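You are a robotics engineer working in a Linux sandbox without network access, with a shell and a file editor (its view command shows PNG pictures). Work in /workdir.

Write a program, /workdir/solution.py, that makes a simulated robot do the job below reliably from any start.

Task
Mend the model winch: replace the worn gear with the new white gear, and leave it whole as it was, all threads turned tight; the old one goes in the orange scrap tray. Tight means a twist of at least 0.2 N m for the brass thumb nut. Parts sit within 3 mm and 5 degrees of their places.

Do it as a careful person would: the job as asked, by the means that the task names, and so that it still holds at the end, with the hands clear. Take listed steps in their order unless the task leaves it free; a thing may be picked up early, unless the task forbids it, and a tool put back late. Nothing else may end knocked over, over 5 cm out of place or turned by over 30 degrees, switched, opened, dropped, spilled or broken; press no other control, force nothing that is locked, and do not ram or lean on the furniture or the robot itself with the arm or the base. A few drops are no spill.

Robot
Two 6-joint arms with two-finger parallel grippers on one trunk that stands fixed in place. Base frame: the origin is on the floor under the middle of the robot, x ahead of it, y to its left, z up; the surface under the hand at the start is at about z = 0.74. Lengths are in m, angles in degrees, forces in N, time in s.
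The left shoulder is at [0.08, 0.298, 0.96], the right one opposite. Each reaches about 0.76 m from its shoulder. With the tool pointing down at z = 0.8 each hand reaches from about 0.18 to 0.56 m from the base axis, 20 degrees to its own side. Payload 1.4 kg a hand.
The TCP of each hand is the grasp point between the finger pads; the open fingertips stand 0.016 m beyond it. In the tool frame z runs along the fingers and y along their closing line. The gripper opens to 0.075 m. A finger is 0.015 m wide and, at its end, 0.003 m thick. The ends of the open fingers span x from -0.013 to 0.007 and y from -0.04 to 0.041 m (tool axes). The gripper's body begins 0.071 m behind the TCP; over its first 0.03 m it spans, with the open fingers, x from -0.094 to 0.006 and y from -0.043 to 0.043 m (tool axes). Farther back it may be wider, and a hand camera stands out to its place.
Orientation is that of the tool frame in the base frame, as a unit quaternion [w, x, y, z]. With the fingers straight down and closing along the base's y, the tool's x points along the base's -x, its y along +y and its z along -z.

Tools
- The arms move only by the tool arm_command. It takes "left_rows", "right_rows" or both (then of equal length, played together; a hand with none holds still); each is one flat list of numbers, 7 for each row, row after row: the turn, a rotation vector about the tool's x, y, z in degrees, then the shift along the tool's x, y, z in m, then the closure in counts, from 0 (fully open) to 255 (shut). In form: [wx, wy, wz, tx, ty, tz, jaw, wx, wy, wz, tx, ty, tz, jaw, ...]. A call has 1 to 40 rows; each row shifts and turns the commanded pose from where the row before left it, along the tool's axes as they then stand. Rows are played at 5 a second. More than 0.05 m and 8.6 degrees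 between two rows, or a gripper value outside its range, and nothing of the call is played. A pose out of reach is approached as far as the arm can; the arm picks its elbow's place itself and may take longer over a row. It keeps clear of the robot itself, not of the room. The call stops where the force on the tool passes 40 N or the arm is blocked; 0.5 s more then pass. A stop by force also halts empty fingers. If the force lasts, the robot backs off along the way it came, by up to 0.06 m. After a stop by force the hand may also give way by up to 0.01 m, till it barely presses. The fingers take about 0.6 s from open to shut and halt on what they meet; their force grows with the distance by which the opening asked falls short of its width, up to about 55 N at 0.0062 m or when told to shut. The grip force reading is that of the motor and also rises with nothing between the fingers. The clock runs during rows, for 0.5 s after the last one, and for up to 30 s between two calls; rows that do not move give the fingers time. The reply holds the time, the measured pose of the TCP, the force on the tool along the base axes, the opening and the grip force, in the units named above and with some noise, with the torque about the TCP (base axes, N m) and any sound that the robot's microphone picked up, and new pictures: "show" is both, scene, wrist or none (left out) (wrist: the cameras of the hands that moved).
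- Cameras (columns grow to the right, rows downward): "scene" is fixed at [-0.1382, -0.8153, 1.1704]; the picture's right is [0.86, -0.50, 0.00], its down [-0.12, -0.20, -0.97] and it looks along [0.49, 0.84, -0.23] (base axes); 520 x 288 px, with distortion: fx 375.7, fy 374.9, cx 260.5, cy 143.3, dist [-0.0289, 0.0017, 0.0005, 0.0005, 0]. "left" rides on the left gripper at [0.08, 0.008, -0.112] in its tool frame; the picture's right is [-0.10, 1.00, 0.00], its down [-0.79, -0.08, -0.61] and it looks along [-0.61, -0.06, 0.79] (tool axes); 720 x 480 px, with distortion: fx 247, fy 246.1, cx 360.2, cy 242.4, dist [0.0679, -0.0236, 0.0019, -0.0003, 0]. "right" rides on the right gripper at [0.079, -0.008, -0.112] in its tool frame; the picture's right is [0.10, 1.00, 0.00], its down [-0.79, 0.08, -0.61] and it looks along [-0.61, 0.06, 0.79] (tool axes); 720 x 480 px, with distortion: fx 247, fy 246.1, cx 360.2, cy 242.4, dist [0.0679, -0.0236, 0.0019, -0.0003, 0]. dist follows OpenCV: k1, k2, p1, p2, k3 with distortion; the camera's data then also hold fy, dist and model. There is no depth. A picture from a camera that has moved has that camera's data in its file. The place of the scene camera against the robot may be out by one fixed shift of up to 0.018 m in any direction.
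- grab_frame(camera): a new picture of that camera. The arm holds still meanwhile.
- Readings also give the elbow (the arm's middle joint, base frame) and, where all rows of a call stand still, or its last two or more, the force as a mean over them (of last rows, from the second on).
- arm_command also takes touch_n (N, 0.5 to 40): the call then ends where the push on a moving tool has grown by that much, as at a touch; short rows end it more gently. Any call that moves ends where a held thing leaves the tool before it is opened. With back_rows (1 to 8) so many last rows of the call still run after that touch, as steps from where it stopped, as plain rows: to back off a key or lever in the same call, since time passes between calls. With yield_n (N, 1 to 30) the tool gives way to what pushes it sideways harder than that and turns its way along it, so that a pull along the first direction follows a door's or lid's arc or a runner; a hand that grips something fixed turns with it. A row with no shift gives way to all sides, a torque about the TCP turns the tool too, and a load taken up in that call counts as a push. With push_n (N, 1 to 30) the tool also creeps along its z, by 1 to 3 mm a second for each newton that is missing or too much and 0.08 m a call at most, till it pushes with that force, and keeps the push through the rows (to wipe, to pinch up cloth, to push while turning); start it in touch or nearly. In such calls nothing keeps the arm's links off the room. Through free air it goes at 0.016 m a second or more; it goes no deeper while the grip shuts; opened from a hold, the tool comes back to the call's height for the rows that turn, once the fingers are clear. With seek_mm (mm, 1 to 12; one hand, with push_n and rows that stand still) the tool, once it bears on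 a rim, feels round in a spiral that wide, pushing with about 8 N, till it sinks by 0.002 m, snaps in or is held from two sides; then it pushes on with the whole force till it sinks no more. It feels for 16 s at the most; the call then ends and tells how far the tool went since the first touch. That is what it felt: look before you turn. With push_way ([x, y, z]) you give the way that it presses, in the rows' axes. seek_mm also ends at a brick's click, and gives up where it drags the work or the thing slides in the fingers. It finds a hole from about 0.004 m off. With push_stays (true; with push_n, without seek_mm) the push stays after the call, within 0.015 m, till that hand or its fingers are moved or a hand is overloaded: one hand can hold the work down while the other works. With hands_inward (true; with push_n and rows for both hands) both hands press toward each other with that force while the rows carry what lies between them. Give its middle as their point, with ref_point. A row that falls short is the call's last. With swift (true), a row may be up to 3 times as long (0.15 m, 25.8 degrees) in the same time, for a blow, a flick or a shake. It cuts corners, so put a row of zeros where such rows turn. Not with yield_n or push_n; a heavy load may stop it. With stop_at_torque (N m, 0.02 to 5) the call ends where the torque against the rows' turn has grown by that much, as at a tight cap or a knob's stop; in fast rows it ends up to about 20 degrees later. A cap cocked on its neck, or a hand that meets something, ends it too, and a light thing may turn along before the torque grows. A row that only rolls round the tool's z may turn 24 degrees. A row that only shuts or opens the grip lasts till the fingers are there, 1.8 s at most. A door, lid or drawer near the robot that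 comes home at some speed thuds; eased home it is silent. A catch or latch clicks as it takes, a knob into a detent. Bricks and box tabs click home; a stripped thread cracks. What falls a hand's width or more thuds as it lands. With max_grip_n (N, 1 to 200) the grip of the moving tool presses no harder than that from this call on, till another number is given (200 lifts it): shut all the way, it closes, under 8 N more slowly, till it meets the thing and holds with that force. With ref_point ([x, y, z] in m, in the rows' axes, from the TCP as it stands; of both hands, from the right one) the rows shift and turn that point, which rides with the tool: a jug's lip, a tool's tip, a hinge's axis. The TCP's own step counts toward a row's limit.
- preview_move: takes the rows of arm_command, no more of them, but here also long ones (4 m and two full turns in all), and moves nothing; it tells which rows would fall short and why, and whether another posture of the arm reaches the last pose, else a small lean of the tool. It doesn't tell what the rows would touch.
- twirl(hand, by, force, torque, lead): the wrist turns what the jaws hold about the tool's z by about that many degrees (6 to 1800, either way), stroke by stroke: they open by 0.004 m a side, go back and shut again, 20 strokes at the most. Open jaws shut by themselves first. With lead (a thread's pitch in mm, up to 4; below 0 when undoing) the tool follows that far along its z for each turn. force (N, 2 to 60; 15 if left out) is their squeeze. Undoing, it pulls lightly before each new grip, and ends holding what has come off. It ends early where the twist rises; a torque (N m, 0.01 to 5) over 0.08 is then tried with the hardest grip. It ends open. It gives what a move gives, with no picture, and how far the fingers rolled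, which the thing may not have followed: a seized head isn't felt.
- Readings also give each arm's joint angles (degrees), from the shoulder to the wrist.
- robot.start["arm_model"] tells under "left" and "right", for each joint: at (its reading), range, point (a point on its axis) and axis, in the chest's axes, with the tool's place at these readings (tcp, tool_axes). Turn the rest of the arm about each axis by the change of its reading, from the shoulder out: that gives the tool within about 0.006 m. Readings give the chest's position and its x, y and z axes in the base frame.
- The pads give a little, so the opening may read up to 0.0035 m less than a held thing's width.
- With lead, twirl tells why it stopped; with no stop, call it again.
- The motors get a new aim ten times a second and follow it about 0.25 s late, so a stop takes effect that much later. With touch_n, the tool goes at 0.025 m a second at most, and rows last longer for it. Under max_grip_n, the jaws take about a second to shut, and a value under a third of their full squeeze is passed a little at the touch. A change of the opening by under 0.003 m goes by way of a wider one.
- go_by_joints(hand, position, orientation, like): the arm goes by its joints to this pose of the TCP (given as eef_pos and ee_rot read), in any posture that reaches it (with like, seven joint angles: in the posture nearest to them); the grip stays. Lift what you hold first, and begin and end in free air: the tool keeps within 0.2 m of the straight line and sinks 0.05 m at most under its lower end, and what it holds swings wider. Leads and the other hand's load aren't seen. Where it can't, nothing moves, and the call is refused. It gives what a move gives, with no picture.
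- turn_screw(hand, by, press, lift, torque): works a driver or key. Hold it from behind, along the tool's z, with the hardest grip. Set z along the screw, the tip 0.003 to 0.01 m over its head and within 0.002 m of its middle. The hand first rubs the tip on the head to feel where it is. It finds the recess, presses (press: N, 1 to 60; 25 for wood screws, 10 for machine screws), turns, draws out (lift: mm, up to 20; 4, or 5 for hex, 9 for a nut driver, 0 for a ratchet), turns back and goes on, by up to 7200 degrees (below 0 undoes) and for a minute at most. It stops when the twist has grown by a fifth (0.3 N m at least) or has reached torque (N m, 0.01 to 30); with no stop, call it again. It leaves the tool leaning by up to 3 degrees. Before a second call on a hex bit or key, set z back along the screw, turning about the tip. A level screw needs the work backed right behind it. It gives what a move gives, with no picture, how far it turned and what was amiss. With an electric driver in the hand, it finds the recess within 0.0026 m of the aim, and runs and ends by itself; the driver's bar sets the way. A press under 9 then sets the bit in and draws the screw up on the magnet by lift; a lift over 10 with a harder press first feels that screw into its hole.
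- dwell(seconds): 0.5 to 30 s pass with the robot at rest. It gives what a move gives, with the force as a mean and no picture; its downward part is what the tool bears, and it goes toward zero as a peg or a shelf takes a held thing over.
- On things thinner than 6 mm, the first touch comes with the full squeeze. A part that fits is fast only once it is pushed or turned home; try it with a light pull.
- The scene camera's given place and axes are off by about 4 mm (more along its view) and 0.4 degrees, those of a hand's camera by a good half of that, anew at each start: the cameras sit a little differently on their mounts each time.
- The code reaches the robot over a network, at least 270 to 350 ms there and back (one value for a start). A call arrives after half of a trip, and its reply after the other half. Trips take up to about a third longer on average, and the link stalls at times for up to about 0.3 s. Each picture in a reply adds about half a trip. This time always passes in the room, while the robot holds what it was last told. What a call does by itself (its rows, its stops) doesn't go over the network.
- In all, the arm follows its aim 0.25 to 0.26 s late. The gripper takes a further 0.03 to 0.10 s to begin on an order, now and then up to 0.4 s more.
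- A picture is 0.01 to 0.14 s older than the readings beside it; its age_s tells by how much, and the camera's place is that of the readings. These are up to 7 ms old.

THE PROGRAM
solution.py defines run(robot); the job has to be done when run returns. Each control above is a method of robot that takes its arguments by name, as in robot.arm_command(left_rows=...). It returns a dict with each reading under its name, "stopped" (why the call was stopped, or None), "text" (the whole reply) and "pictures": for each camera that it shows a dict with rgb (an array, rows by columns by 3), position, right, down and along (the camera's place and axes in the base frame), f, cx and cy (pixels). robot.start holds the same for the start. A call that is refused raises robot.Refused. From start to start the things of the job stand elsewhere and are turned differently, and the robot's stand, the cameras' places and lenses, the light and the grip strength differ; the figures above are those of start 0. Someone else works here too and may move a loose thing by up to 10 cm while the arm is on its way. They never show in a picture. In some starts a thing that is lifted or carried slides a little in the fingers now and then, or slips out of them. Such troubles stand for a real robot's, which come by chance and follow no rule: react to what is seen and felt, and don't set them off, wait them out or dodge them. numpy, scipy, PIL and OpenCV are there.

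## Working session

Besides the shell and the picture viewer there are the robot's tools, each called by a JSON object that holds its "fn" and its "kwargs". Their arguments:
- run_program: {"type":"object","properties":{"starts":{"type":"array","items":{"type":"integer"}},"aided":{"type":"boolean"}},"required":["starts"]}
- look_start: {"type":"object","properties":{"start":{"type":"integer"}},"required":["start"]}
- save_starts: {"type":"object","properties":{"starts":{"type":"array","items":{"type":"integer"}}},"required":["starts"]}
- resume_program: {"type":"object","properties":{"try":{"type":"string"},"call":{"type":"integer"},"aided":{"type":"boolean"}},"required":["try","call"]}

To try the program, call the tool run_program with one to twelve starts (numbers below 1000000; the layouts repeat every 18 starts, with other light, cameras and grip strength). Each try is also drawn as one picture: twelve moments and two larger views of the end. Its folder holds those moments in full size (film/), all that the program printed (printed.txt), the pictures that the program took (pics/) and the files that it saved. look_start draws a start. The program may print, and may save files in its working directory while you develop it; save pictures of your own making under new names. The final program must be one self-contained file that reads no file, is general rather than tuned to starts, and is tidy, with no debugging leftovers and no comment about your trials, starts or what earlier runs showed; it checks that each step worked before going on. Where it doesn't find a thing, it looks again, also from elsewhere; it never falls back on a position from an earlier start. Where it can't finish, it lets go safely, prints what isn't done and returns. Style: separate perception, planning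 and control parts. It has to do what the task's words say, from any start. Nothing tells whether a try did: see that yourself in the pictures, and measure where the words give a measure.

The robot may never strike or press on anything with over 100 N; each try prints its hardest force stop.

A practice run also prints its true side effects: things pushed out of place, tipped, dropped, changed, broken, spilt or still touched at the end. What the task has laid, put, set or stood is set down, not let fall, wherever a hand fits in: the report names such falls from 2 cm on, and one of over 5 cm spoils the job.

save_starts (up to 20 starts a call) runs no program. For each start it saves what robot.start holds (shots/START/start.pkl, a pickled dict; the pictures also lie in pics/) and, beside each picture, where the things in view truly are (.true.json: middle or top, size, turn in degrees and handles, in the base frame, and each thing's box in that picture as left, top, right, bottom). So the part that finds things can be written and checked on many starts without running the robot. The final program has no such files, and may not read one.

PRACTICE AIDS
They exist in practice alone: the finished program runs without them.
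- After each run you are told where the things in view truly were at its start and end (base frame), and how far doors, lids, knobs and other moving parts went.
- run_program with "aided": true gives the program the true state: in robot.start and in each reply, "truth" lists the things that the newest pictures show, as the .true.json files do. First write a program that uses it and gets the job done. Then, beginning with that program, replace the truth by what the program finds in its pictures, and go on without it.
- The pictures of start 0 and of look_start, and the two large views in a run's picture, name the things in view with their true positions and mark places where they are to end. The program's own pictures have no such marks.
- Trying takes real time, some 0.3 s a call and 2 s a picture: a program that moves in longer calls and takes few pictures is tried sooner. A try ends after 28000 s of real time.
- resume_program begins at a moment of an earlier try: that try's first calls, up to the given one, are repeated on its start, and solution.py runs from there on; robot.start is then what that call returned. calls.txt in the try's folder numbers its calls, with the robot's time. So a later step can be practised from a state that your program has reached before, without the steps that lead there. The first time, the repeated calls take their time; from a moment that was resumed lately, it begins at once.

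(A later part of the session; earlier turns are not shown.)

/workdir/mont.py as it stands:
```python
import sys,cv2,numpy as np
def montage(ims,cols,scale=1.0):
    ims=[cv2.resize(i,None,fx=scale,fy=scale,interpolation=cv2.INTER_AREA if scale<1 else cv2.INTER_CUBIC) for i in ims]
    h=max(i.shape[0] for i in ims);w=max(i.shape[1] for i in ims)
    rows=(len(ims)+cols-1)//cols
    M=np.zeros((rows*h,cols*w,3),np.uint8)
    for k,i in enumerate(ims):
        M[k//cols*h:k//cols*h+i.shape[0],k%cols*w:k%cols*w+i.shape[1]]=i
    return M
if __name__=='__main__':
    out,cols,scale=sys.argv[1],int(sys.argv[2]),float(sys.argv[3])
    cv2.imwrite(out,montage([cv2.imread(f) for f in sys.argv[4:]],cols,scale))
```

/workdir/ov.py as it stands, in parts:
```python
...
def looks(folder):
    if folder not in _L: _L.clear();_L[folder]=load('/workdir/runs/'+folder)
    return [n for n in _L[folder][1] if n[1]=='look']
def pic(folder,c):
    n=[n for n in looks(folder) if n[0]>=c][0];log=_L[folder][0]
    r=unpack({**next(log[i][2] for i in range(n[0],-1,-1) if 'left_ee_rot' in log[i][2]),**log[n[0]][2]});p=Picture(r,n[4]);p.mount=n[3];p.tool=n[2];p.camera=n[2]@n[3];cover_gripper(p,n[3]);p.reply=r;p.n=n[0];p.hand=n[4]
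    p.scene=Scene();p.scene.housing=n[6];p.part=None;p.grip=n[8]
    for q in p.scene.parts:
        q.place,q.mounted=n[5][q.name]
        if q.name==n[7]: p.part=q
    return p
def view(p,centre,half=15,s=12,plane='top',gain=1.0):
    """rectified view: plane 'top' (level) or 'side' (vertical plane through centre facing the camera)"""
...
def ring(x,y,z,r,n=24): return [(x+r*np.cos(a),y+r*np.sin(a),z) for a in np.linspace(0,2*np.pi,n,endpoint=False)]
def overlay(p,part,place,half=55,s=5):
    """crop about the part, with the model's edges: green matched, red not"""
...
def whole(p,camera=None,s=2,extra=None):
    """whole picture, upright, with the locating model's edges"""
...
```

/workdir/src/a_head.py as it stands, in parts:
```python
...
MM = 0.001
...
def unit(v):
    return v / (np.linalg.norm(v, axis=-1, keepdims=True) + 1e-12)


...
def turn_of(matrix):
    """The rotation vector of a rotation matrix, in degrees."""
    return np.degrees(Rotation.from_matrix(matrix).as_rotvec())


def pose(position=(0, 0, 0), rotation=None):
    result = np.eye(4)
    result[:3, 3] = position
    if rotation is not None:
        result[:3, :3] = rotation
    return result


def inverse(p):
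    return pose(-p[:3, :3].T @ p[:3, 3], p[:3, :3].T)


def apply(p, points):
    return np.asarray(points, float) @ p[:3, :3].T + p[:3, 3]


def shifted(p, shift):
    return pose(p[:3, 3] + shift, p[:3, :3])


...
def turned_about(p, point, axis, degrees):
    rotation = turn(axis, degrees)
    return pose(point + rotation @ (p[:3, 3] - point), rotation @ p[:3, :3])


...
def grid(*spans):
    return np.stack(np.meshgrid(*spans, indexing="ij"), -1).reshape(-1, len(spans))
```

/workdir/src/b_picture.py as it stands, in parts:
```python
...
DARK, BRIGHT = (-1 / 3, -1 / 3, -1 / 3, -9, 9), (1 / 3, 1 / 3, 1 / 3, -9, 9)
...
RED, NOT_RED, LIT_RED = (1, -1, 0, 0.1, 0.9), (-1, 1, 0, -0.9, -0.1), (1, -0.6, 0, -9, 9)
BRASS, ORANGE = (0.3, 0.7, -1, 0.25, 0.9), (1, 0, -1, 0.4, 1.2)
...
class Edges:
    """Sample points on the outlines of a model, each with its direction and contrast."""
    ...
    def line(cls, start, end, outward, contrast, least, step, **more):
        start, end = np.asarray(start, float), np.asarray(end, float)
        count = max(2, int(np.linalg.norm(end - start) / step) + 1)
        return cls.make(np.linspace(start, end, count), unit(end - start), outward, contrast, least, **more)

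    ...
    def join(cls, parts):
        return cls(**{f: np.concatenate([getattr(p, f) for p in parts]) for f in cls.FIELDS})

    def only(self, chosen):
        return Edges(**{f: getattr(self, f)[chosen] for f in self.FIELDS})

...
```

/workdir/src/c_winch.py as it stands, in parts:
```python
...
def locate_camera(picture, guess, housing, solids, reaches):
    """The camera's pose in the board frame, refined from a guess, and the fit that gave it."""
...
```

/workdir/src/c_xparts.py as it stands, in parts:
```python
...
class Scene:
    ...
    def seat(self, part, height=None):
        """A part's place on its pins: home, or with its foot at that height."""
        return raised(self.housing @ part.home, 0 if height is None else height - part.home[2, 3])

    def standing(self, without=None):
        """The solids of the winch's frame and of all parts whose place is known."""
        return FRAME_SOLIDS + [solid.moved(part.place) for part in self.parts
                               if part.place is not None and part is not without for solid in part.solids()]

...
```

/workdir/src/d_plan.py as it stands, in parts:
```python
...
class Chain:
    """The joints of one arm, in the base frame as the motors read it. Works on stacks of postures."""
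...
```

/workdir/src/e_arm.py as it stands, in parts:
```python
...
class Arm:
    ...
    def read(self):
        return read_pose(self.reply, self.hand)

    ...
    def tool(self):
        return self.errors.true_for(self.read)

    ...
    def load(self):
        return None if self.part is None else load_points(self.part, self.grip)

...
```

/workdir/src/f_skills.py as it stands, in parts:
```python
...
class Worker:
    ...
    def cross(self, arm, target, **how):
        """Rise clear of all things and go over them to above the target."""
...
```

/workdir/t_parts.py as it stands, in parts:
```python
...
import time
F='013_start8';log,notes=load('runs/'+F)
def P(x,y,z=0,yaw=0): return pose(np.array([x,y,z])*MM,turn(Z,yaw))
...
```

View /workdir/v/a.png

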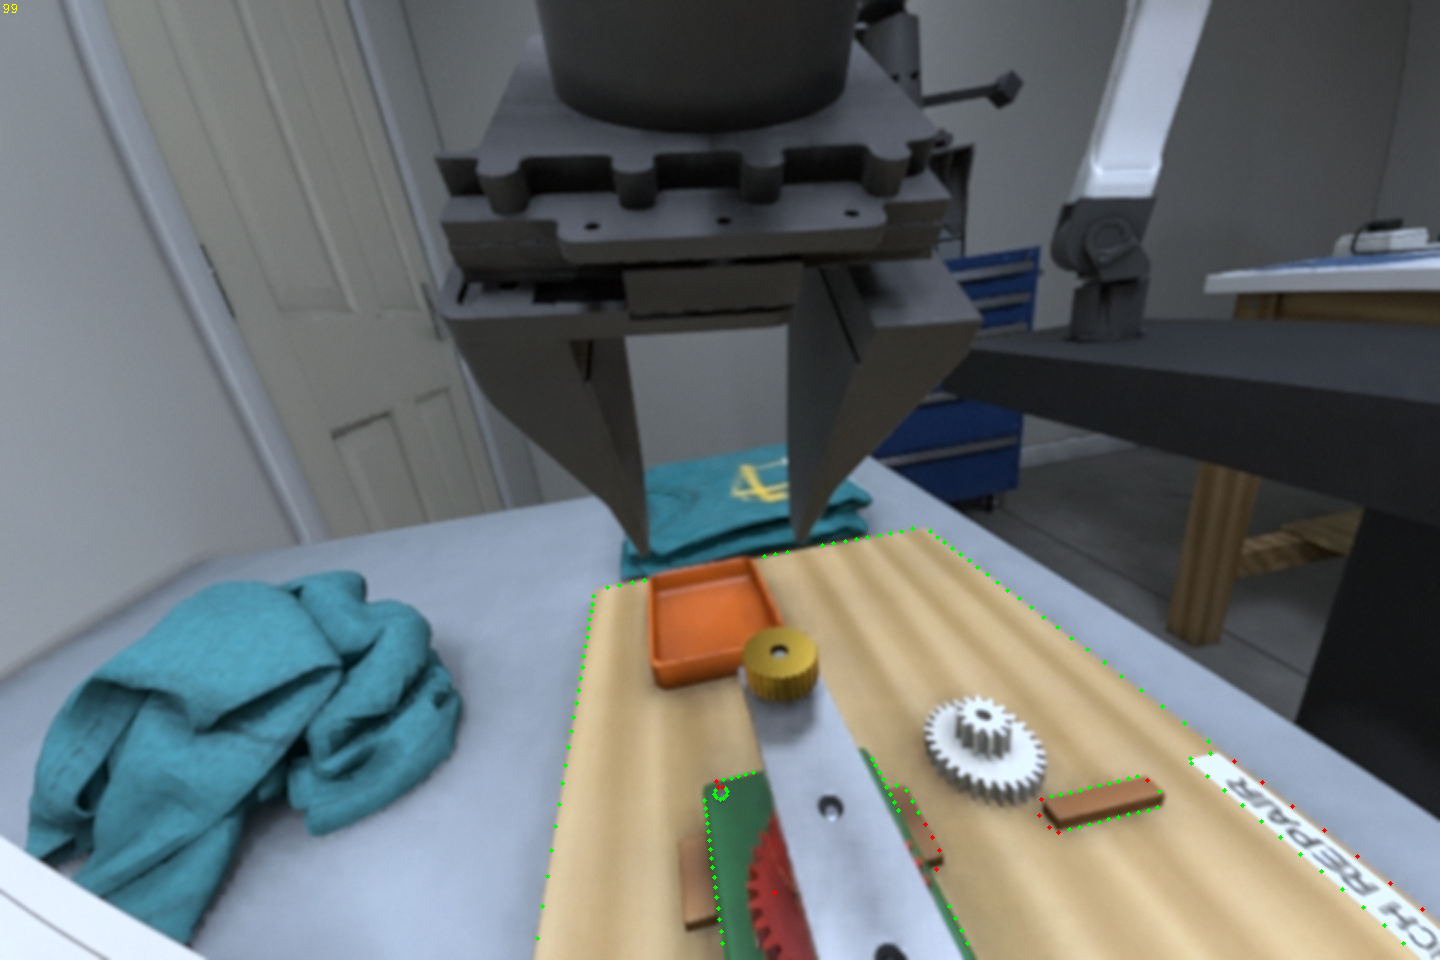

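```bash
cd /workdir; cat > /tmp/a.py <<'E'
exec(open('/workdir/ov.py').read())
log,notes=load('runs/015_start4');ch=Chain(log[0][2],'left');print(ch.wrist)
for c in (106,112,118,124,131):
    p=pic('015_start4',c);res=[]
    for a,b in grid([-6,-3,0,3,6],[-6,-3,0,3,6]):
        w=apply(p.tool,ch.wrist);t=turned_about(turned_about(p.tool,w,X,a),w,Y,b)
        cam,fit=locate_camera(p,t@p.mount,p.scene.housing,p.scene.standing(),(14,9,5,3,2,2));res.append((fit.matched,fit.expected,a,b,cam@inverse(p.mount)))
    res.sort(key=lambda r:-r[0]);t=res[0][4]
    print(c,[r[:4] for r in res[:6]],t[:3,3]*1e3,p.read_tool[:3,3]*1e3-[530,135,753],turn_of(t[:3,:3]@p.read_tool[:3,:3].T),'wrist err',(apply(t,ch.wrist)-apply(p.read_tool,ch.wrist))*1e3+[530,135,753])
for c in [n[0] for n in looks('015_start4') if n[0]<=99]:
    p=pic('015_start4',c);t=p.tool
    print(c,t[:3,3]*1e3,turn_of(t[:3,:3]@p.read_tool[:3,:3].T),'wrist err',(apply(t,ch.wrist)-apply(p.read_tool,ch.wrist))*1e3+[530,135,753],p.reply['left_joint angles'])
E
python /tmp/a.py 2>&1 | sed 's/np.int64//g'
```

```text
[-0.04 -0.   -0.13]
106 [(68, 152, (6), (6)), (64, 151, (3), (6)), (50, 173, (3), (0)), (48, 176, (6), (0)), (33, 147, (0), (0)), (30, 147, (0), (-3))] [ -5.6  -43.64  81.02] [ -0.9 -48.4  75.2] [-1.02 -1.98  2.29] wrist err [-10.29   7.81   5.96]
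112 [(70, 159, (6), (6)), (69, 159, (3), (6)), (51, 182, (6), (0)), (50, 174, (3), (0)), (32, 148, (0), (0)), (31, 149, (0), (-3))] [ -6.13 -41.95  83.06] [ -1.7 -47.6  77. ] [-0.91 -2.09  2.25] wrist err [-10.24   8.4    6.27]
118 [(76, 157, (3), (6)), (75, 158, (6), (6)), (52, 169, (3), (0)), (51, 174, (6), (0)), (32, 148, (0), (-3)), (32, 149, (0), (0))] [ -6.46 -42.13  83.22] [ -3.1 -47.2  76.2] [-1.13 -2.13  2.27] wrist err [-9.27  8.39  7.19]
124 [(70, 159, (3), (6)), (67, 161, (6), (6)), (65, 155, (6), (3)), (52, 173, (3), (0)), (51, 176, (6), (0)), (45, 144, (0), (6))] [ -6.57 -41.59  83.63] [ -3.3 -47.6  76.1] [-0.99 -2.6   2.21] wrist err [-10.28   8.99   7.9 ]
131 [(71, 160, (3), (6)), (66, 153, (6), (3)), (64, 154, (3), (3)), (64, 156, (6), (6)), (48, 168, (3), (0)), (47, 145, (0), (6))] [ -7.23 -42.96  70.1 ] [ -6.9 -47.7  62. ] [-1.18 -2.51  2.15] wrist err [-7.09  8.19  8.43]
2 [-95.94 -71.93 109.32] [-2.97 -3.39  1.14] wrist err [-11.24   2.57   4.1 ] [31.4, 42.4, 0.0, 73.2, 54.5, 89.7, 0.4]
3 [ -37.51 -161.88   97.95] [-2.7  -2.71  0.78] wrist err [-11.43   1.54   5.11] [36.5, 53.3, 0.0, 58.9, 42.7, 90.4, 0.3]
4 [  5.75  61.82 131.95] [-2.57 -3.53  1.16] wrist err [-9.96  3.42  3.82] [15.1, 58.8, 0.0, 38.5, 88.0, 85.0, -107.9]
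7 [  1.44  64.33 106.99] [-2.6  -3.37  1.26] wrist err [-9.33  4.15  3.23] [14.6, 57.9, 0.0, 45.7, 83.3, 84.1, -112.0]
12 [ 3.21 64.71 95.29] [-2.59 -3.47  1.24] wrist err [-8.92  4.21  3.68] [14.5, 58.4, 0.0, 47.6, 80.9, 84.2, -111.7]
15 [ 1.8  65.55 94.48] [-2.75 -3.4   1.67] wrist err [-7.91  5.98  3.4 ] [14.6, 58.2, 0.0, 48.0, 81.0, 83.9, -111.8]
18 [ 1.65 64.23 95.65] [-2.68 -3.37  1.56] wrist err [-7.2   5.93  4.16] [14.8, 58.0, 0.0, 48.2, 81.0, 84.1, -111.8]
21 [ 0.46 63.19 94.09] [-2.55 -3.11  1.3 ] wrist err [-7.89  3.5   2.47] [14.7, 57.5, 0.0, 49.2, 80.3, 84.0, -111.7]
24 [ 1.59 63.53 98.29] [-2.67 -3.24  1.25] wrist err [-7.87  3.42  3.84] [14.7, 57.1, 0.0, 49.2, 80.3, 84.2, -111.7]
27 [ 1.85 65.88 93.96] [-2.67 -3.18  1.31] wrist err [-8.24  3.84  2.86] [14.5, 57.3, 0.0, 49.8, 79.5, 84.6, -111.8]
30 [ 2.46 65.59 97.23] [-2.52 -3.17  1.26] wrist err [-8.22  3.82  2.67] [14.5, 57.6, 0.0, 48.4, 80.7, 84.2, -111.7]
34 [ 1.17 64.86 98.83] [-2.58 -3.25  1.23] wrist err [-8.35  3.66  3.27] [14.5, 57.2, 0.0, 48.8, 80.6, 84.1, -111.6]
37 [ 2.35 65.79 97.96] [-2.71 -3.19  1.25] wrist err [-8.19  4.47  3.48] [14.6, 57.5, 0.0, 48.6, 80.6, 84.6, -111.8]
40 [ 2.8  66.11 97.53] [-2.79 -3.09  1.54] wrist err [-7.09  5.91  2.58] [14.7, 57.3, 0.0, 48.8, 80.4, 84.5, -111.6]
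43 [ 1.03 65.06 98.42] [-2.6  -3.16  1.48] wrist err [-7.73  5.82  3.19] [14.9, 57.1, 0.0, 49.2, 80.4, 84.4, -111.6]
48 [ 2.56 63.69 98.84] [-2.6  -3.19  1.35] wrist err [-7.74  4.47  3.33] [14.8, 57.1, 0.0, 49.0, 80.1, 84.3, -111.7]
54 [ 2.31 65.99 98.94] [-2.77 -3.41  1.51] wrist err [-7.64  5.97  3.38] [14.7, 57.9, 0.0, 47.7, 81.5, 84.4, -111.8]
59 [ 0.72 65.04 99.53] [-2.65 -3.18  1.53] wrist err [-7.28  5.83  3.16] [14.9, 57.3, 0.0, 48.6, 81.1, 84.4, -111.6]
64 [  0.96  63.81 100.8 ] [-2.73 -3.14  1.39] wrist err [-7.61  5.89  3.4 ] [14.9, 56.9, 0.0, 49.0, 80.6, 84.3, -111.7]
70 [ 2.36 64.74 99.65] [-2.64 -3.25  1.43] wrist err [-7.55  6.5   3.22] [14.9, 57.6, 0.0, 48.0, 81.1, 84.5, -111.7]
74 [ -6.85  61.95 127.1 ] [-2.55 -3.78  0.59] wrist err [-11.1    4.08   5.19] [12.8, 48.6, 0.0, 58.4, 61.1, 91.9, 0.7]
77 [ -6.39  63.82 114.77] [-2.6  -3.79  0.5 ] wrist err [-11.06   4.26   5.12] [12.7, 49.3, 0.0, 60.1, 59.1, 92.4, 1.8]
81 [ -5.96  63.68 100.08] [-2.41 -3.68  0.61] wrist err [-10.55   4.69   5.84] [12.8, 49.6, 0.0, 63.0, 55.6, 92.4, 1.8]
83 [-6.47 64.18 98.13] [-2.49 -3.91  0.45] wrist err [-11.44   3.84   5.78] [12.6, 49.8, 0.0, 63.1, 55.6, 92.4, 1.8]
87 [ -6.7   64.7  118.88] [-2.49 -3.91  0.5 ] wrist err [-11.86   3.78   5.61] [12.5, 49.1, 0.0, 59.6, 59.8, 92.4, 2.0]
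89 [-52.92 130.34 111.39] [-2.15 -4.13  0.02] wrist err [-12.87   4.16   6.47] [6.0, 25.2, 0.0, 103.3, 27.0, 94.7, 3.9]
91 [-51.89 130.27  43.7 ] [-2.12 -4.08  0.15] wrist err [-12.82   4.78   7.28] [6.1, 33.2, 0.0, 108.9, 13.4, 94.8, 4.6]
93 [-50.58 130.39  18.82] [-2.21 -4.1   0.22] wrist err [-12.44   5.77   7.28] [6.2, 36.8, 0.0, 109.9, 8.5, 94.8, 4.7]
96 [-51.55 132.22  39.1 ] [-2.12 -4.09  0.23] wrist err [-12.7    6.29   6.83] [6.2, 33.8, 0.0, 109.0, 12.7, 95.1, 4.5]
99 [ 13.4  -51.4  152.85] [-4.66 -9.25  1.26] wrist err [-5.62  6.34 32.86] [19.4, 67.2, 0.0, 25.4, 84.6, 60.6, -73.8]
```

```bash
cd /workdir; cat > /tmp/a.py <<'E'
exec(open('/workdir/ov.py').read())
log,notes=load('runs/015_start4');ch=Chain(log[0][2],'left')
p=pic('015_start4',106);q=pic('015_start4',70)
g=pose(p.read_tool[:3,3],q.tool[:3,:3]@q.read_tool[:3,:3].T@p.read_tool[:3,:3])
g=shifted(g,apply(q.tool,ch.wrist)-apply(q.read_tool,ch.wrist)+apply(p.read_tool,ch.wrist)-apply(g,ch.wrist));print(g[:3,3])
for r in ((5,3,2,2),(14,9,5,3,2,2),(28,20,14,9,5,3,2,2)):
    cam,fit=locate_camera(p,g@p.mount,p.scene.housing,p.scene.standing(),r);print(fit.matched,fit.expected,(cam@inverse(p.mount))[:3,3]*1e3)
cv2.imwrite('v/a.png',np.vstack([whole(p,g@p.mount)[400:],whole(p,cam)[400:]]))
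print([ (i,log[i][2]['pictures']['left'].get('age_s')) for i in range(90,113) if log[i][2].get('pictures')])
E
python /tmp/a.py 2>&1 | sed 's/np.int64//g'
```

```text
[-0.   -0.05  0.08]
127 156 [ -7.06 -43.7   76.9 ]
127 157 [ -7.1  -43.68  76.9 ]
64 151 [ -5.51 -44.01  80.88]
[(91, 0.021), (93, 0.023), (96, 0.021), (99, 0.022), (106, 0.029), (112, 0.03)]
```

View /workdir/v/a.png

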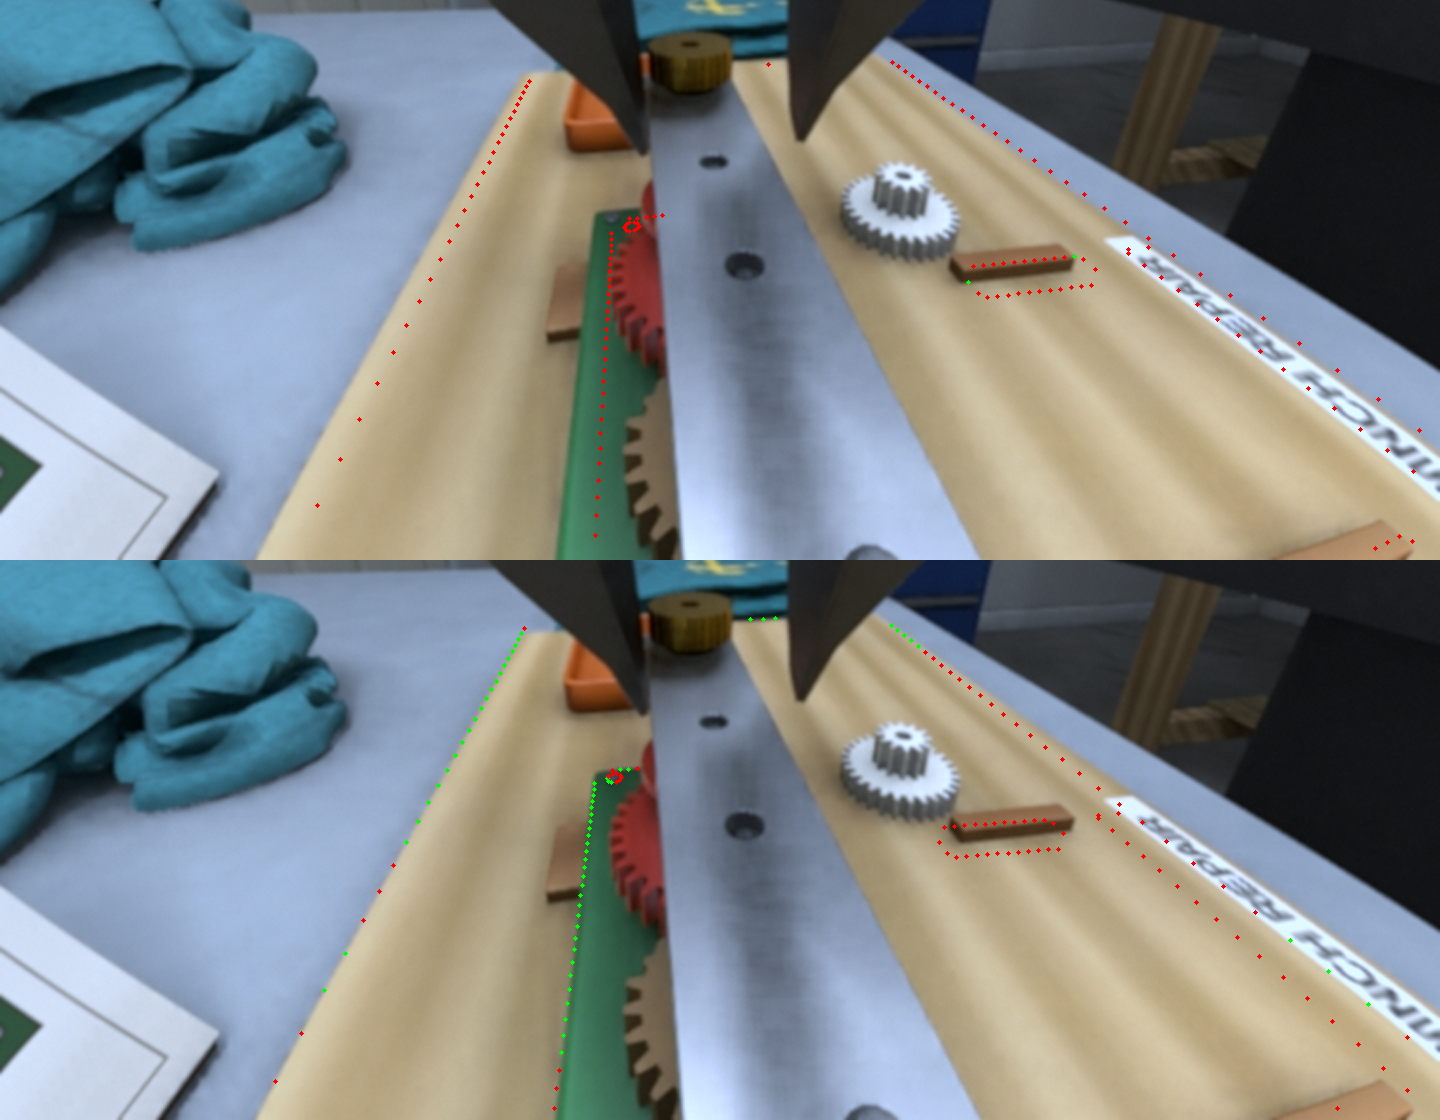

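```bash
cd /workdir; grep -h "measure.*first\|measure.*secon" runs/015_start0/trace.txt | head -4; cat > /tmp/a.py <<'E'
exec(open('/workdir/ov.py').read())
ims=[]
for F,cs in (('015_start0',(4,8,12)),('015_start17',(6,10,14)),('015_start4',(4,7,12,96)),('015_start13',(8,12))):
  for c in cs:
    p=pic(F,c);n=p.scene.nuts[0];c0=n.place[:3,3]*1e3
    im,draw=view(p,c0+[0,0,8],18,10,'side')
    draw(ring(*c0[:2],c0[2]+14,13,36));draw(ring(*c0[:2],c0[2]+4,13,36),(255,0,0));draw(ring(*c0[:2],c0[2]+14,3,12));ims.append(im)
cv2.imwrite('v/a.png',montage(ims,4,1))
E
python /tmp/a.py
```

```text
9 23s  = measure True first  (-0.5 61.8 73.8) y0.0 t0.0 true(0 62 74 y-90 t0) 52/92
12 26s = measure True first  (-0.5 61.8 74.1) y0.0 t0.0 true(0 62 74 y-90 t0) 47/92
16 36s = measure True first  (-0.5 61.8 75.3) y0.0 t0.0 true(0 62 75 y139 t0) 43/92
22 42s = measure True first  (-0.5 61.8 75.0) y0.0 t0.0 true(0 62 75 y139 t0) 41/92
```

View /workdir/v/a.png

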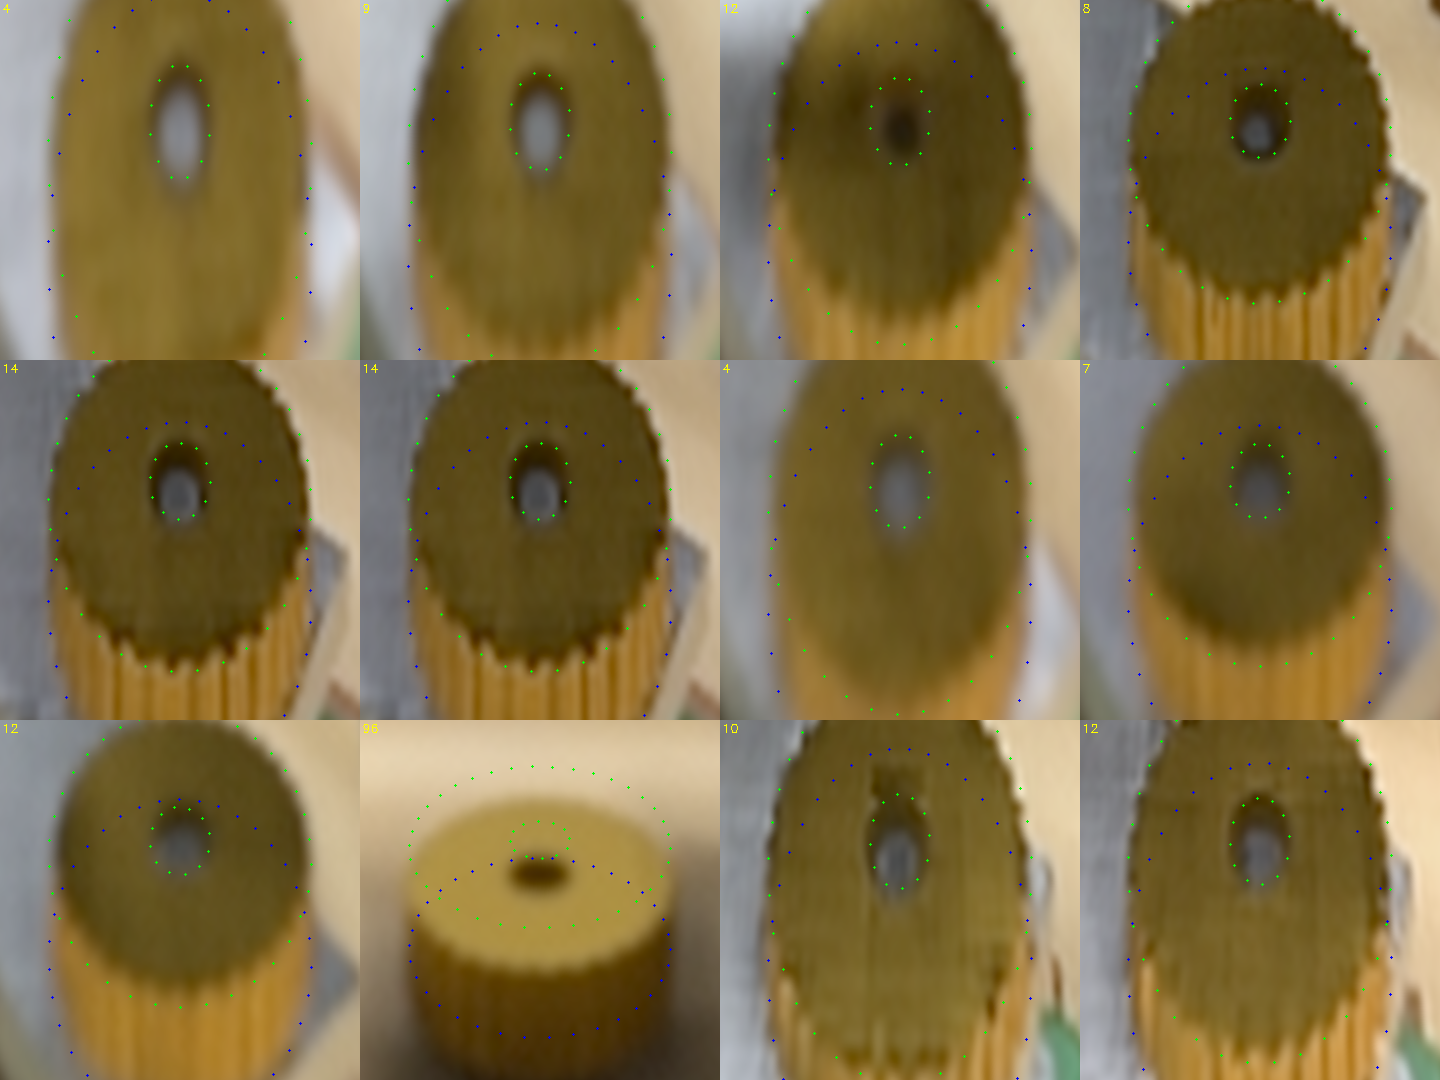

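```bash
cd /workdir; cat > /tmp/a.py <<'E'
exec(open('/workdir/ov.py').read())
ims=[]
for F,cs in (('015_start0',(9,12)),('015_start17',(8,14)),('015_start4',(7,12)),('015_start13',(10,12)),('015_start3',(6,9)),('012_start10',())):
  for c in cs:
    p=pic(F,c);n=p.scene.nuts[0];c0=n.place[:3,3]*1e3
    class N(Nut):
        def edges(s,eye):
            top,foot=(Edges.ring(Z*z*MM,12.5*MM,BRASS,.15,48) for z in (14,4))
            near=(top.outward*(eye-top.point)).sum(1)>0
            return Edges.join([top.only(~near),foot.only(near),Edges.ring(Z*14*MM,12.3*MM,DARK,.12,48).only(near),Edges.ring(Z*14*MM,2.8*MM,DARK,.12,12)])
    ims.append(overlay(p,N('x'),p.scene.seat(n),36,5))
cv2.imwrite('v/a.png',montage(ims,4,1))
E
python /tmp/a.py
```

```text
(no output)
```

View /workdir/v/a.png

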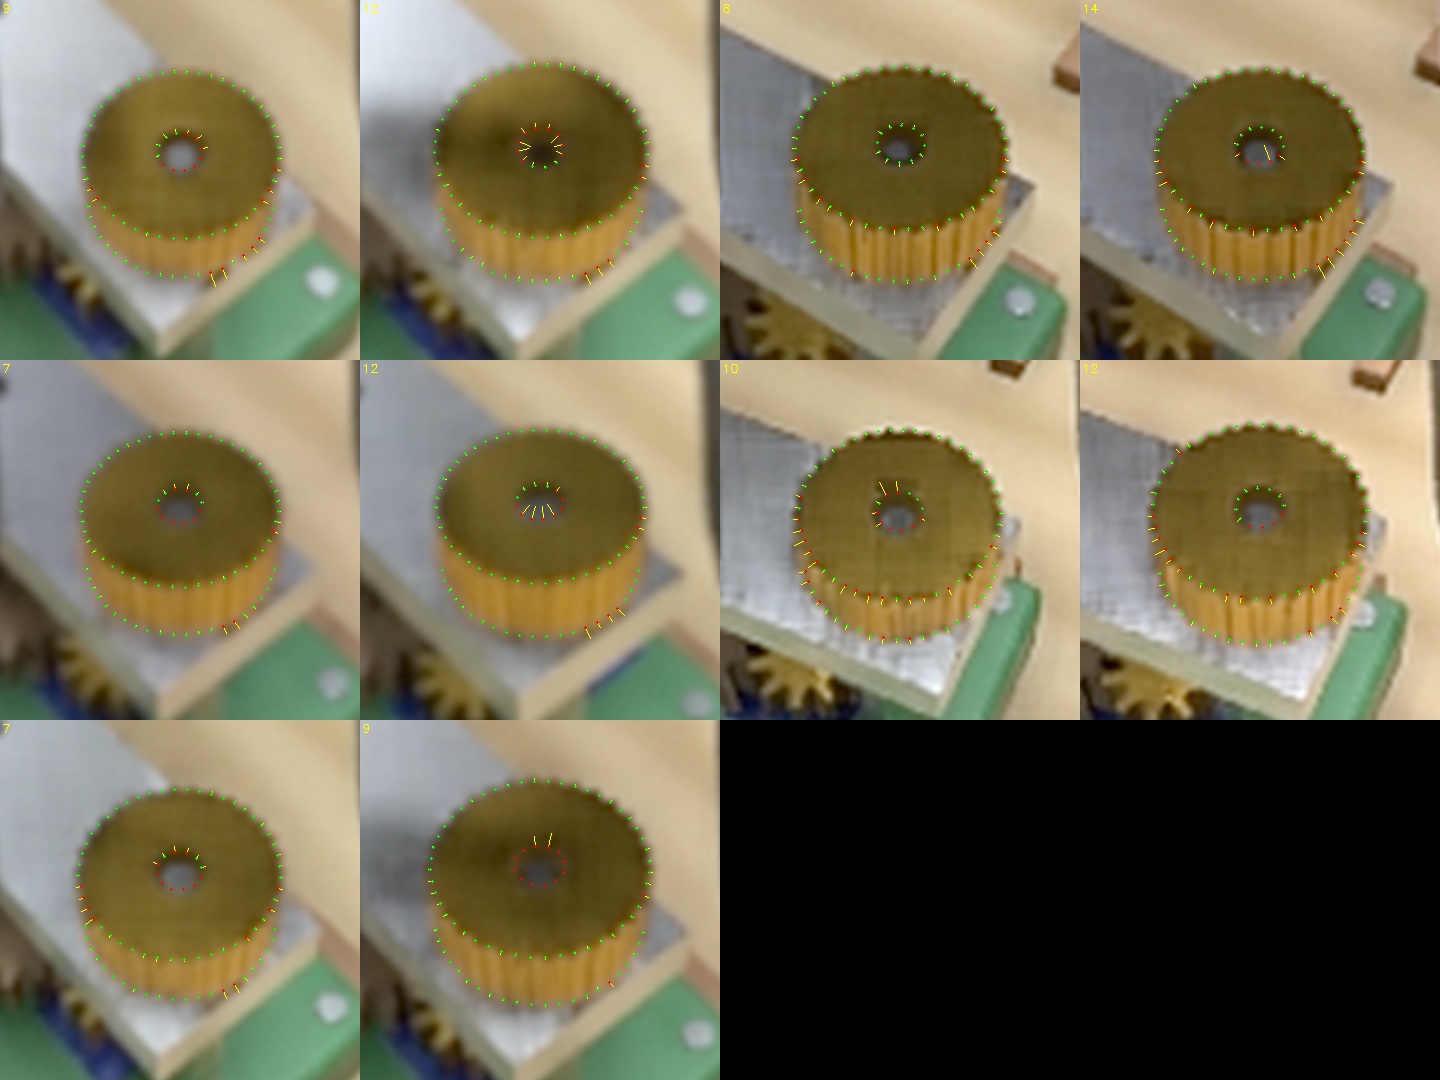

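```bash
cd /workdir; grep "drum" runs/015_start17/trace.txt | cut -c1-210 | awk 'NR<=45'; 
```

```text
278 583s take drum
283 590s  = measure True drum (-0.5 -17.2 24.1) y0.0 t0.0 true(0 -17 25 y-84 t0) 63/97
288 596s  = measure False drum (-0.5 -17.2 24.1) y0.1 t0.0 true(0 -17 25 y-84 t0) 43/100
290 600s  = measure True drum (-0.5 -17.3 24.3) y0.1 t0.0 true(0 -17 25 y-84 t0) 31/50
294 606s  look r (-1.0 -23.0 109.4) y80 t16 gap 45.2 F[2.0, 1.0, -0.9] M0.01 fit 204/222  jump 1.0mm 0.1d drum (-0.3 -17.8 84.6) y0.0 t0.3 true(0 -17 84 y-84 t0) 39/87 40/86
294 606s set_down drum
296 612s   look r (-138.5 -133.1 76.6) y30 t16 gap 45.2 F[-0.2, 1.3, -0.2] M0.00 fit 130/161  jump 0.7mm 0.4d drum (-134.3 -130.0 51.8) y-49.8 t0.7 true(-134 -130 52 y-134 t1) 19/88 28/103
299 615s  look r (-138.5 -133.6 48.1) y29 t15 gap 45.2 F[-0.7, -0.9, -0.5] M0.01 fit 110/126  jump 1.6mm 0.6d drum (-134.2 -130.9 23.3) y-50.6 t0.5 true(-134 -131 25 y-135 t0) 23/89 26/91
301 618s   look r (-138.7 -132.3 24.6) y30 t16 gap 45.2 F[-0.3, 0.2, 0.2] M0.00 fit 106/112  jump 0.4mm 0.2d drum (-134.2 -129.6 -0.2) y-50.3 t0.3 true(-134 -130 1 y-134 t0) 14/87 37/112
304 624s  = measure True drum (-136.0 -132.3 0.0) y-44.0 t0.0 true(-135 -130 1 y-134 t0) 94/126
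376 732s take drum
378 737s  = measure True drum (-135.9 -131.6 0.0) y-43.9 t0.0 true(-135 -130 1 y-134 t0) 88/125
382 741s  = measure True drum (-135.9 -131.9 0.0) y-33.0 t0.0 true(-135 -130 1 y-134 t0) 95/127
385 745s  = measure False drum (-135.9 -131.9 0.0) y-33.0 t0.0 true(-135 -130 1 y-134 t0) 46/135
387 749s  = measure False drum (-135.9 -131.9 0.0) y-33.0 t0.0 true(-134 -131 1 y-134 t1) 19/86
389 750s  look r (-142.7 -135.2 37.2) y26 t15 gap 45.7 F[0.7, 0.2, -1.3] M0.03 fit 123/131  jump 0.7mm 0.1d drum (-138.1 -133.1 10.8) y-33.1 t0.5 true(-136 -133 12 y-135 t1) 36/90 32/118
389 750s thread drum
391 756s   look r (-0.7 -24.2 128.1) y78 t16 gap 45.7 F[-0.9, -0.3, -0.9] M-0.02 fit 223/240  jump 1.3mm 0.4d drum (0.8 -19.1 101.7) y19.1 t0.6 true(2 -17 102 y-83 t1) 35/90 30/81
394 759s  look r (-2.1 -23.2 104.8) y79 t16 gap 45.7 F[-0.9, -0.4, -0.4] M0.03 fit 196/214  jump 0.6mm 0.1d drum (-0.9 -18.0 78.4) y19.9 t0.1 true(0 -16 77 y-82 t1) 41/89 42/89
401 767s  look r (-1.9 -19.4 100.7) y79 t16 gap 45.7 F[-0.6, 0.2, 0.8] M0.00 fit 188/212  jump 2.0mm 0.3d drum (-0.9 -14.1 74.4) y20.5 t0.3 true(0 -12 73 y-81 t1) 40/88 38/87
407 773s  look r (-1.0 -21.6 102.3) y79 t16 gap 45.7 F[-0.7, -1.1, -0.2] M0.00 fit 191/214  jump 1.0mm 0.1d drum (0.2 -16.3 76.0) y20.1 t0.3 true(1 -15 75 y-82 t1) 38/88 33/82
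413 780s  look r (-2.6 -23.9 93.3) y79 t15 gap 45.7 F[0.7, 0.8, 0.0] M0.00 fit 185/206  jump 1.7mm 0.1d drum (-1.6 -18.9 66.9) y19.9 t0.5 true(-1 -17 66 y-82 t1) 39/89 41/87
419 786s  look r (-1.0 -21.5 102.0) y79 t16 gap 45.7 F[0.1, 0.3, -0.3] M-0.04 fit 193/214  jump 0.4mm 0.1d drum (0.2 -16.2 75.7) y20.0 t0.3 true(1 -14 75 y-82 t1) 36/89 36/89
424 798s   look r (2.8 -20.0 99.4) y79 t17 gap 45.7 F[0.0, 0.0, 3.5] M-0.01 fit 198/221  jump 0.8mm 0.3d drum (4.5 -14.4 73.2) y19.5 t1.6 true(5 -13 72 y-82 t2) 36/88 43/86
424 798s  look r (2.8 -20.0 99.4) y79 t17 gap 45.7 F[0.0, 0.0, 3.5] M-0.01 fit 198/221  jump 0.0mm 0.0d drum (4.5 -14.4 73.2) y19.5 t1.6 true(5 -13 72 y-82 t2) 36/88 43/86
424 798s  = measure False drum (4.5 -14.4 73.2) y19.5 t1.6 true(5 -13 72 y-82 t2) 41/92
426 801s  look r (-1.0 -22.4 106.7) y79 t16 gap 45.7 F[-1.2, -0.7, -0.5] M-0.05 fit 203/221  jump 0.3mm 0.1d drum (0.2 -17.1 80.4) y19.6 t0.4 true(1 -15 79 y-82 t1) 38/89 43/90
432 807s  look r (-1.6 -22.5 100.0) y79 t16 gap 45.7 F[0.2, -0.7, 0.1] M0.02 fit 185/213  jump 1.0mm 0.1d drum (-0.5 -17.3 73.7) y20.2 t0.1 true(0 -15 73 y-82 t1) 41/89 45/90
435 810s  look r (-2.0 -21.6 100.1) y79 t16 gap 45.7 F[-0.5, -0.8, -1.1] M0.00 fit 193/211  jump 0.1mm 0.1d drum (-0.9 -16.5 73.7) y20.3 t0.1 true(0 -15 73 y-82 t1) 44/89 48/90
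440 823s   look r (1.9 -16.9 99.3) y79 t17 gap 45.6 F[-1.6, -0.5, 4.5] M0.04 fit 198/222  jump 0.9mm 0.2d drum (3.6 -11.2 73.1) y19.8 t1.7 true(4 -10 72 y-82 t2) 33/87 41/89
440 823s  look r (1.9 -16.9 99.3) y79 t17 gap 45.6 F[-1.6, -0.5, 4.5] M0.04 fit 199/222  jump 0.0mm 0.0d drum (3.7 -11.2 73.1) y19.8 t1.7 true(4 -10 72 y-82 t2) 33/87 41/89
440 823s  = measure False drum (3.7 -11.2 73.1) y19.8 t1.7 true(4 -10 72 y-82 t2) 36/89
443 826s  look r (-2.3 -20.6 105.6) y80 t16 gap 45.6 F[-4.7, -2.1, -1.4] M0.01 fit 199/214  jump 1.0mm 0.2d drum (-1.3 -15.4 79.2) y20.6 t0.1 true(-1 -13 78 y-81 t1) 32/87 37/90
450 834s  look r (-2.6 -21.7 99.6) y79 t16 gap 45.6 F[-2.1, -1.8, -1.2] M-0.04 fit 193/211  jump 0.5mm 0.3d drum (-1.4 -16.6 73.2) y20.3 t0.1 true(-1 -15 72 y-82 t1) 39/87 46/89
453 837s  look r (-2.2 -21.6 100.7) y79 t16 gap 45.6 F[-1.1, -0.6, -1.1] M0.03 fit 195/210  jump 0.8mm 0.1d drum (-1.1 -16.5 74.4) y20.3 t0.1 true(-1 -14 73 y-82 t1) 34/87 43/89
457 841s  look r (-1.4 -22.5 100.4) y79 t16 gap 45.6 F[1.2, 1.2, -0.4] M-0.01 fit 197/211  jump 0.9mm 0.2d drum (-0.3 -17.4 74.0) y19.9 t0.2 true(0 -15 73 y-82 t1) 39/87 43/90
463 847s  look r (-1.3 -21.3 103.3) y79 t16 gap 45.6 F[3.1, 1.6, -0.6] M-0.03 fit 201/217  jump 1.4mm 0.2d drum (0.0 -16.1 77.0) y20.0 t0.4 true(0 -14 76 y-82 t1) 33/87 40/89
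468 860s   look r (2.2 -17.9 99.2) y79 t17 gap 45.6 F[1.6, 0.1, 2.6] M0.04 fit 200/224  jump 1.1mm 0.2d drum (4.0 -12.2 73.0) y19.5 t1.8 true(4 -11 72 y-83 t2) 35/87 41/89
468 860s  look r (2.2 -17.9 99.2) y79 t17 gap 45.6 F[1.6, 0.1, 2.6] M0.04 fit 201/225  jump 0.0mm 0.0d drum (4.0 -12.2 73.0) y19.5 t1.8 true(4 -11 72 y-83 t2) 35/87 41/89
468 860s  = measure False drum (4.0 -12.2 73.0) y19.5 t1.8 true(4 -11 72 y-83 t2) 38/90
470 862s  look r (-2.0 -20.6 106.7) y79 t16 gap 45.6 F[-1.0, -0.6, -0.5] M0.00 fit 207/224  jump 0.8mm 0.1d drum (-0.8 -15.3 80.4) y19.7 t0.4 true(0 -13 79 y-83 t1) 36/86 41/87
477 870s  look r (-2.6 -22.0 99.9) y79 t16 gap 45.6 F[-5.2, -2.7, -1.3] M0.03 fit 193/210  jump 1.4mm 0.4d drum (-1.5 -16.9 73.5) y20.2 t0.2 true(-1 -15 73 y-82 t2) 39/87 45/89
483 876s  look r (-2.1 -22.6 99.2) y79 t16 gap 45.6 F[1.6, 1.9, 0.2] M-0.02 fit 194/212  jump 1.2mm 0.2d drum (-1.0 -17.5 72.9) y19.8 t0.2 true(-1 -15 72 y-82 t1) 35/87 41/89
489 882s  look r (-1.1 -22.6 99.2) y79 t16 gap 45.6 F[0.0, -0.1, 1.3] M0.03 fit 192/212  jump 0.6mm 0.2d drum (0.6 -14.3 71.8) y30.1 t0.7 true(0 -15 72 y-82 t1) 34/87 50/90
495 889s  look r (-1.4 -25.7 101.0) y79 t16 gap 45.6 F[0.2, 0.3, 0.0] M0.00 fit 192/210  jump 0.2mm 0.2d drum (-0.1 -17.5 73.6) y30.0 t0.3 true(0 -18 74 y-82 t1) 40/91 41/90
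```

```bash
cd /workdir; cat > /tmp/a.py <<'E'
exec(open('/workdir/ov.py').read())
ims=[]
for c in (283,288,290,294,382,385,387,394,401):
    p=pic('015_start17',c);n=p.scene.drum
    ims.append(overlay(p,n,n.place,60,4))
cv2.imwrite('v/a.png',montage(ims,3,1))
E
python /tmp/a.py
```

```text
(no output)
```

View /workdir/v/a.png

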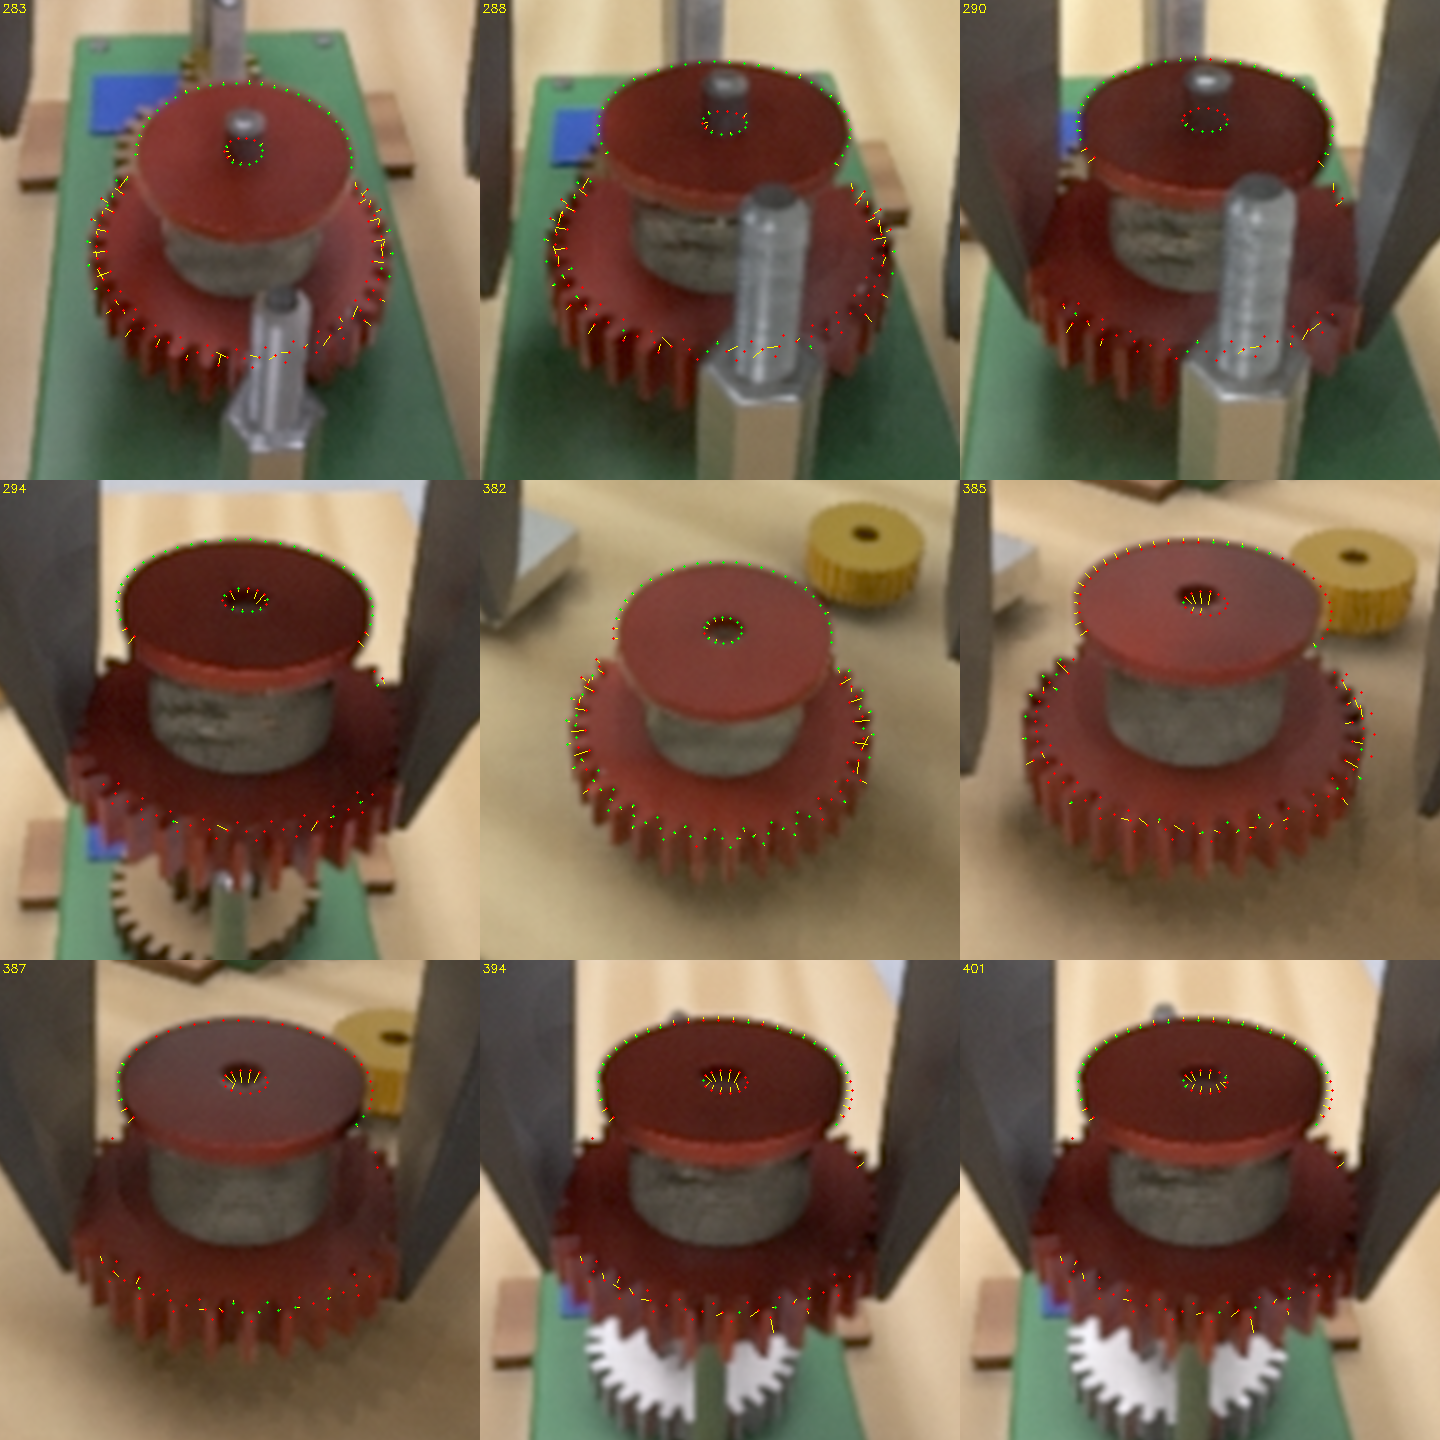

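```bash
cd /workdir; grep -l "take drum" runs/*/trace.txt; cat > /tmp/a.py <<'E'
exec(open('/workdir/ov.py').read())
class D(Drum):
    turns=(0,)
    def edges(self,eye):
        R=12.5*MM
        top,brim=(Edges.ring(Z*z,17*MM,RED,.12,48) for z in (self.height,38*MM))
        foot=Edges.ring(Z*22*MM,R,NOT_RED,.15,40)
        toward=unit(eye*(1,1,0));side=np.cross(Z,toward)
        behind = eye + (top.point - eye) * (eye[2] - 21 * MM) / (eye[2] - self.height)
        clear = np.hypot(*behind[:, :2].T) > self.radius + 1 * MM
        flanks=Edges.join([Edges.line(Z*23*MM,Z*36*MM,s*side,NOT_RED,.15,2*MM,rounding=R) for s in (-1,1)])
        return Edges.join([top.only(clear),brim.only(brim.outward@toward>0.78),foot.only(foot.outward@toward>0.15),flanks,Edges.ring(Z*self.height,2.8*MM,(-1,0,0,-9,9),.12,14)])
ims=[]
for F,cs in (('015_start17',(283,288,290,294,382)),('013_start8',()),('015_start13',())):
  for c in cs:
    p=pic(F,c);n=p.scene.drum
    ims.append(overlay(p,D('x'),n.place,48,5))
cv2.imwrite('v/a.png',montage(ims,3,1))
E
python /tmp/a.py
```

```text
runs/014_start0/trace.txt
runs/015_start17/trace.txt
```

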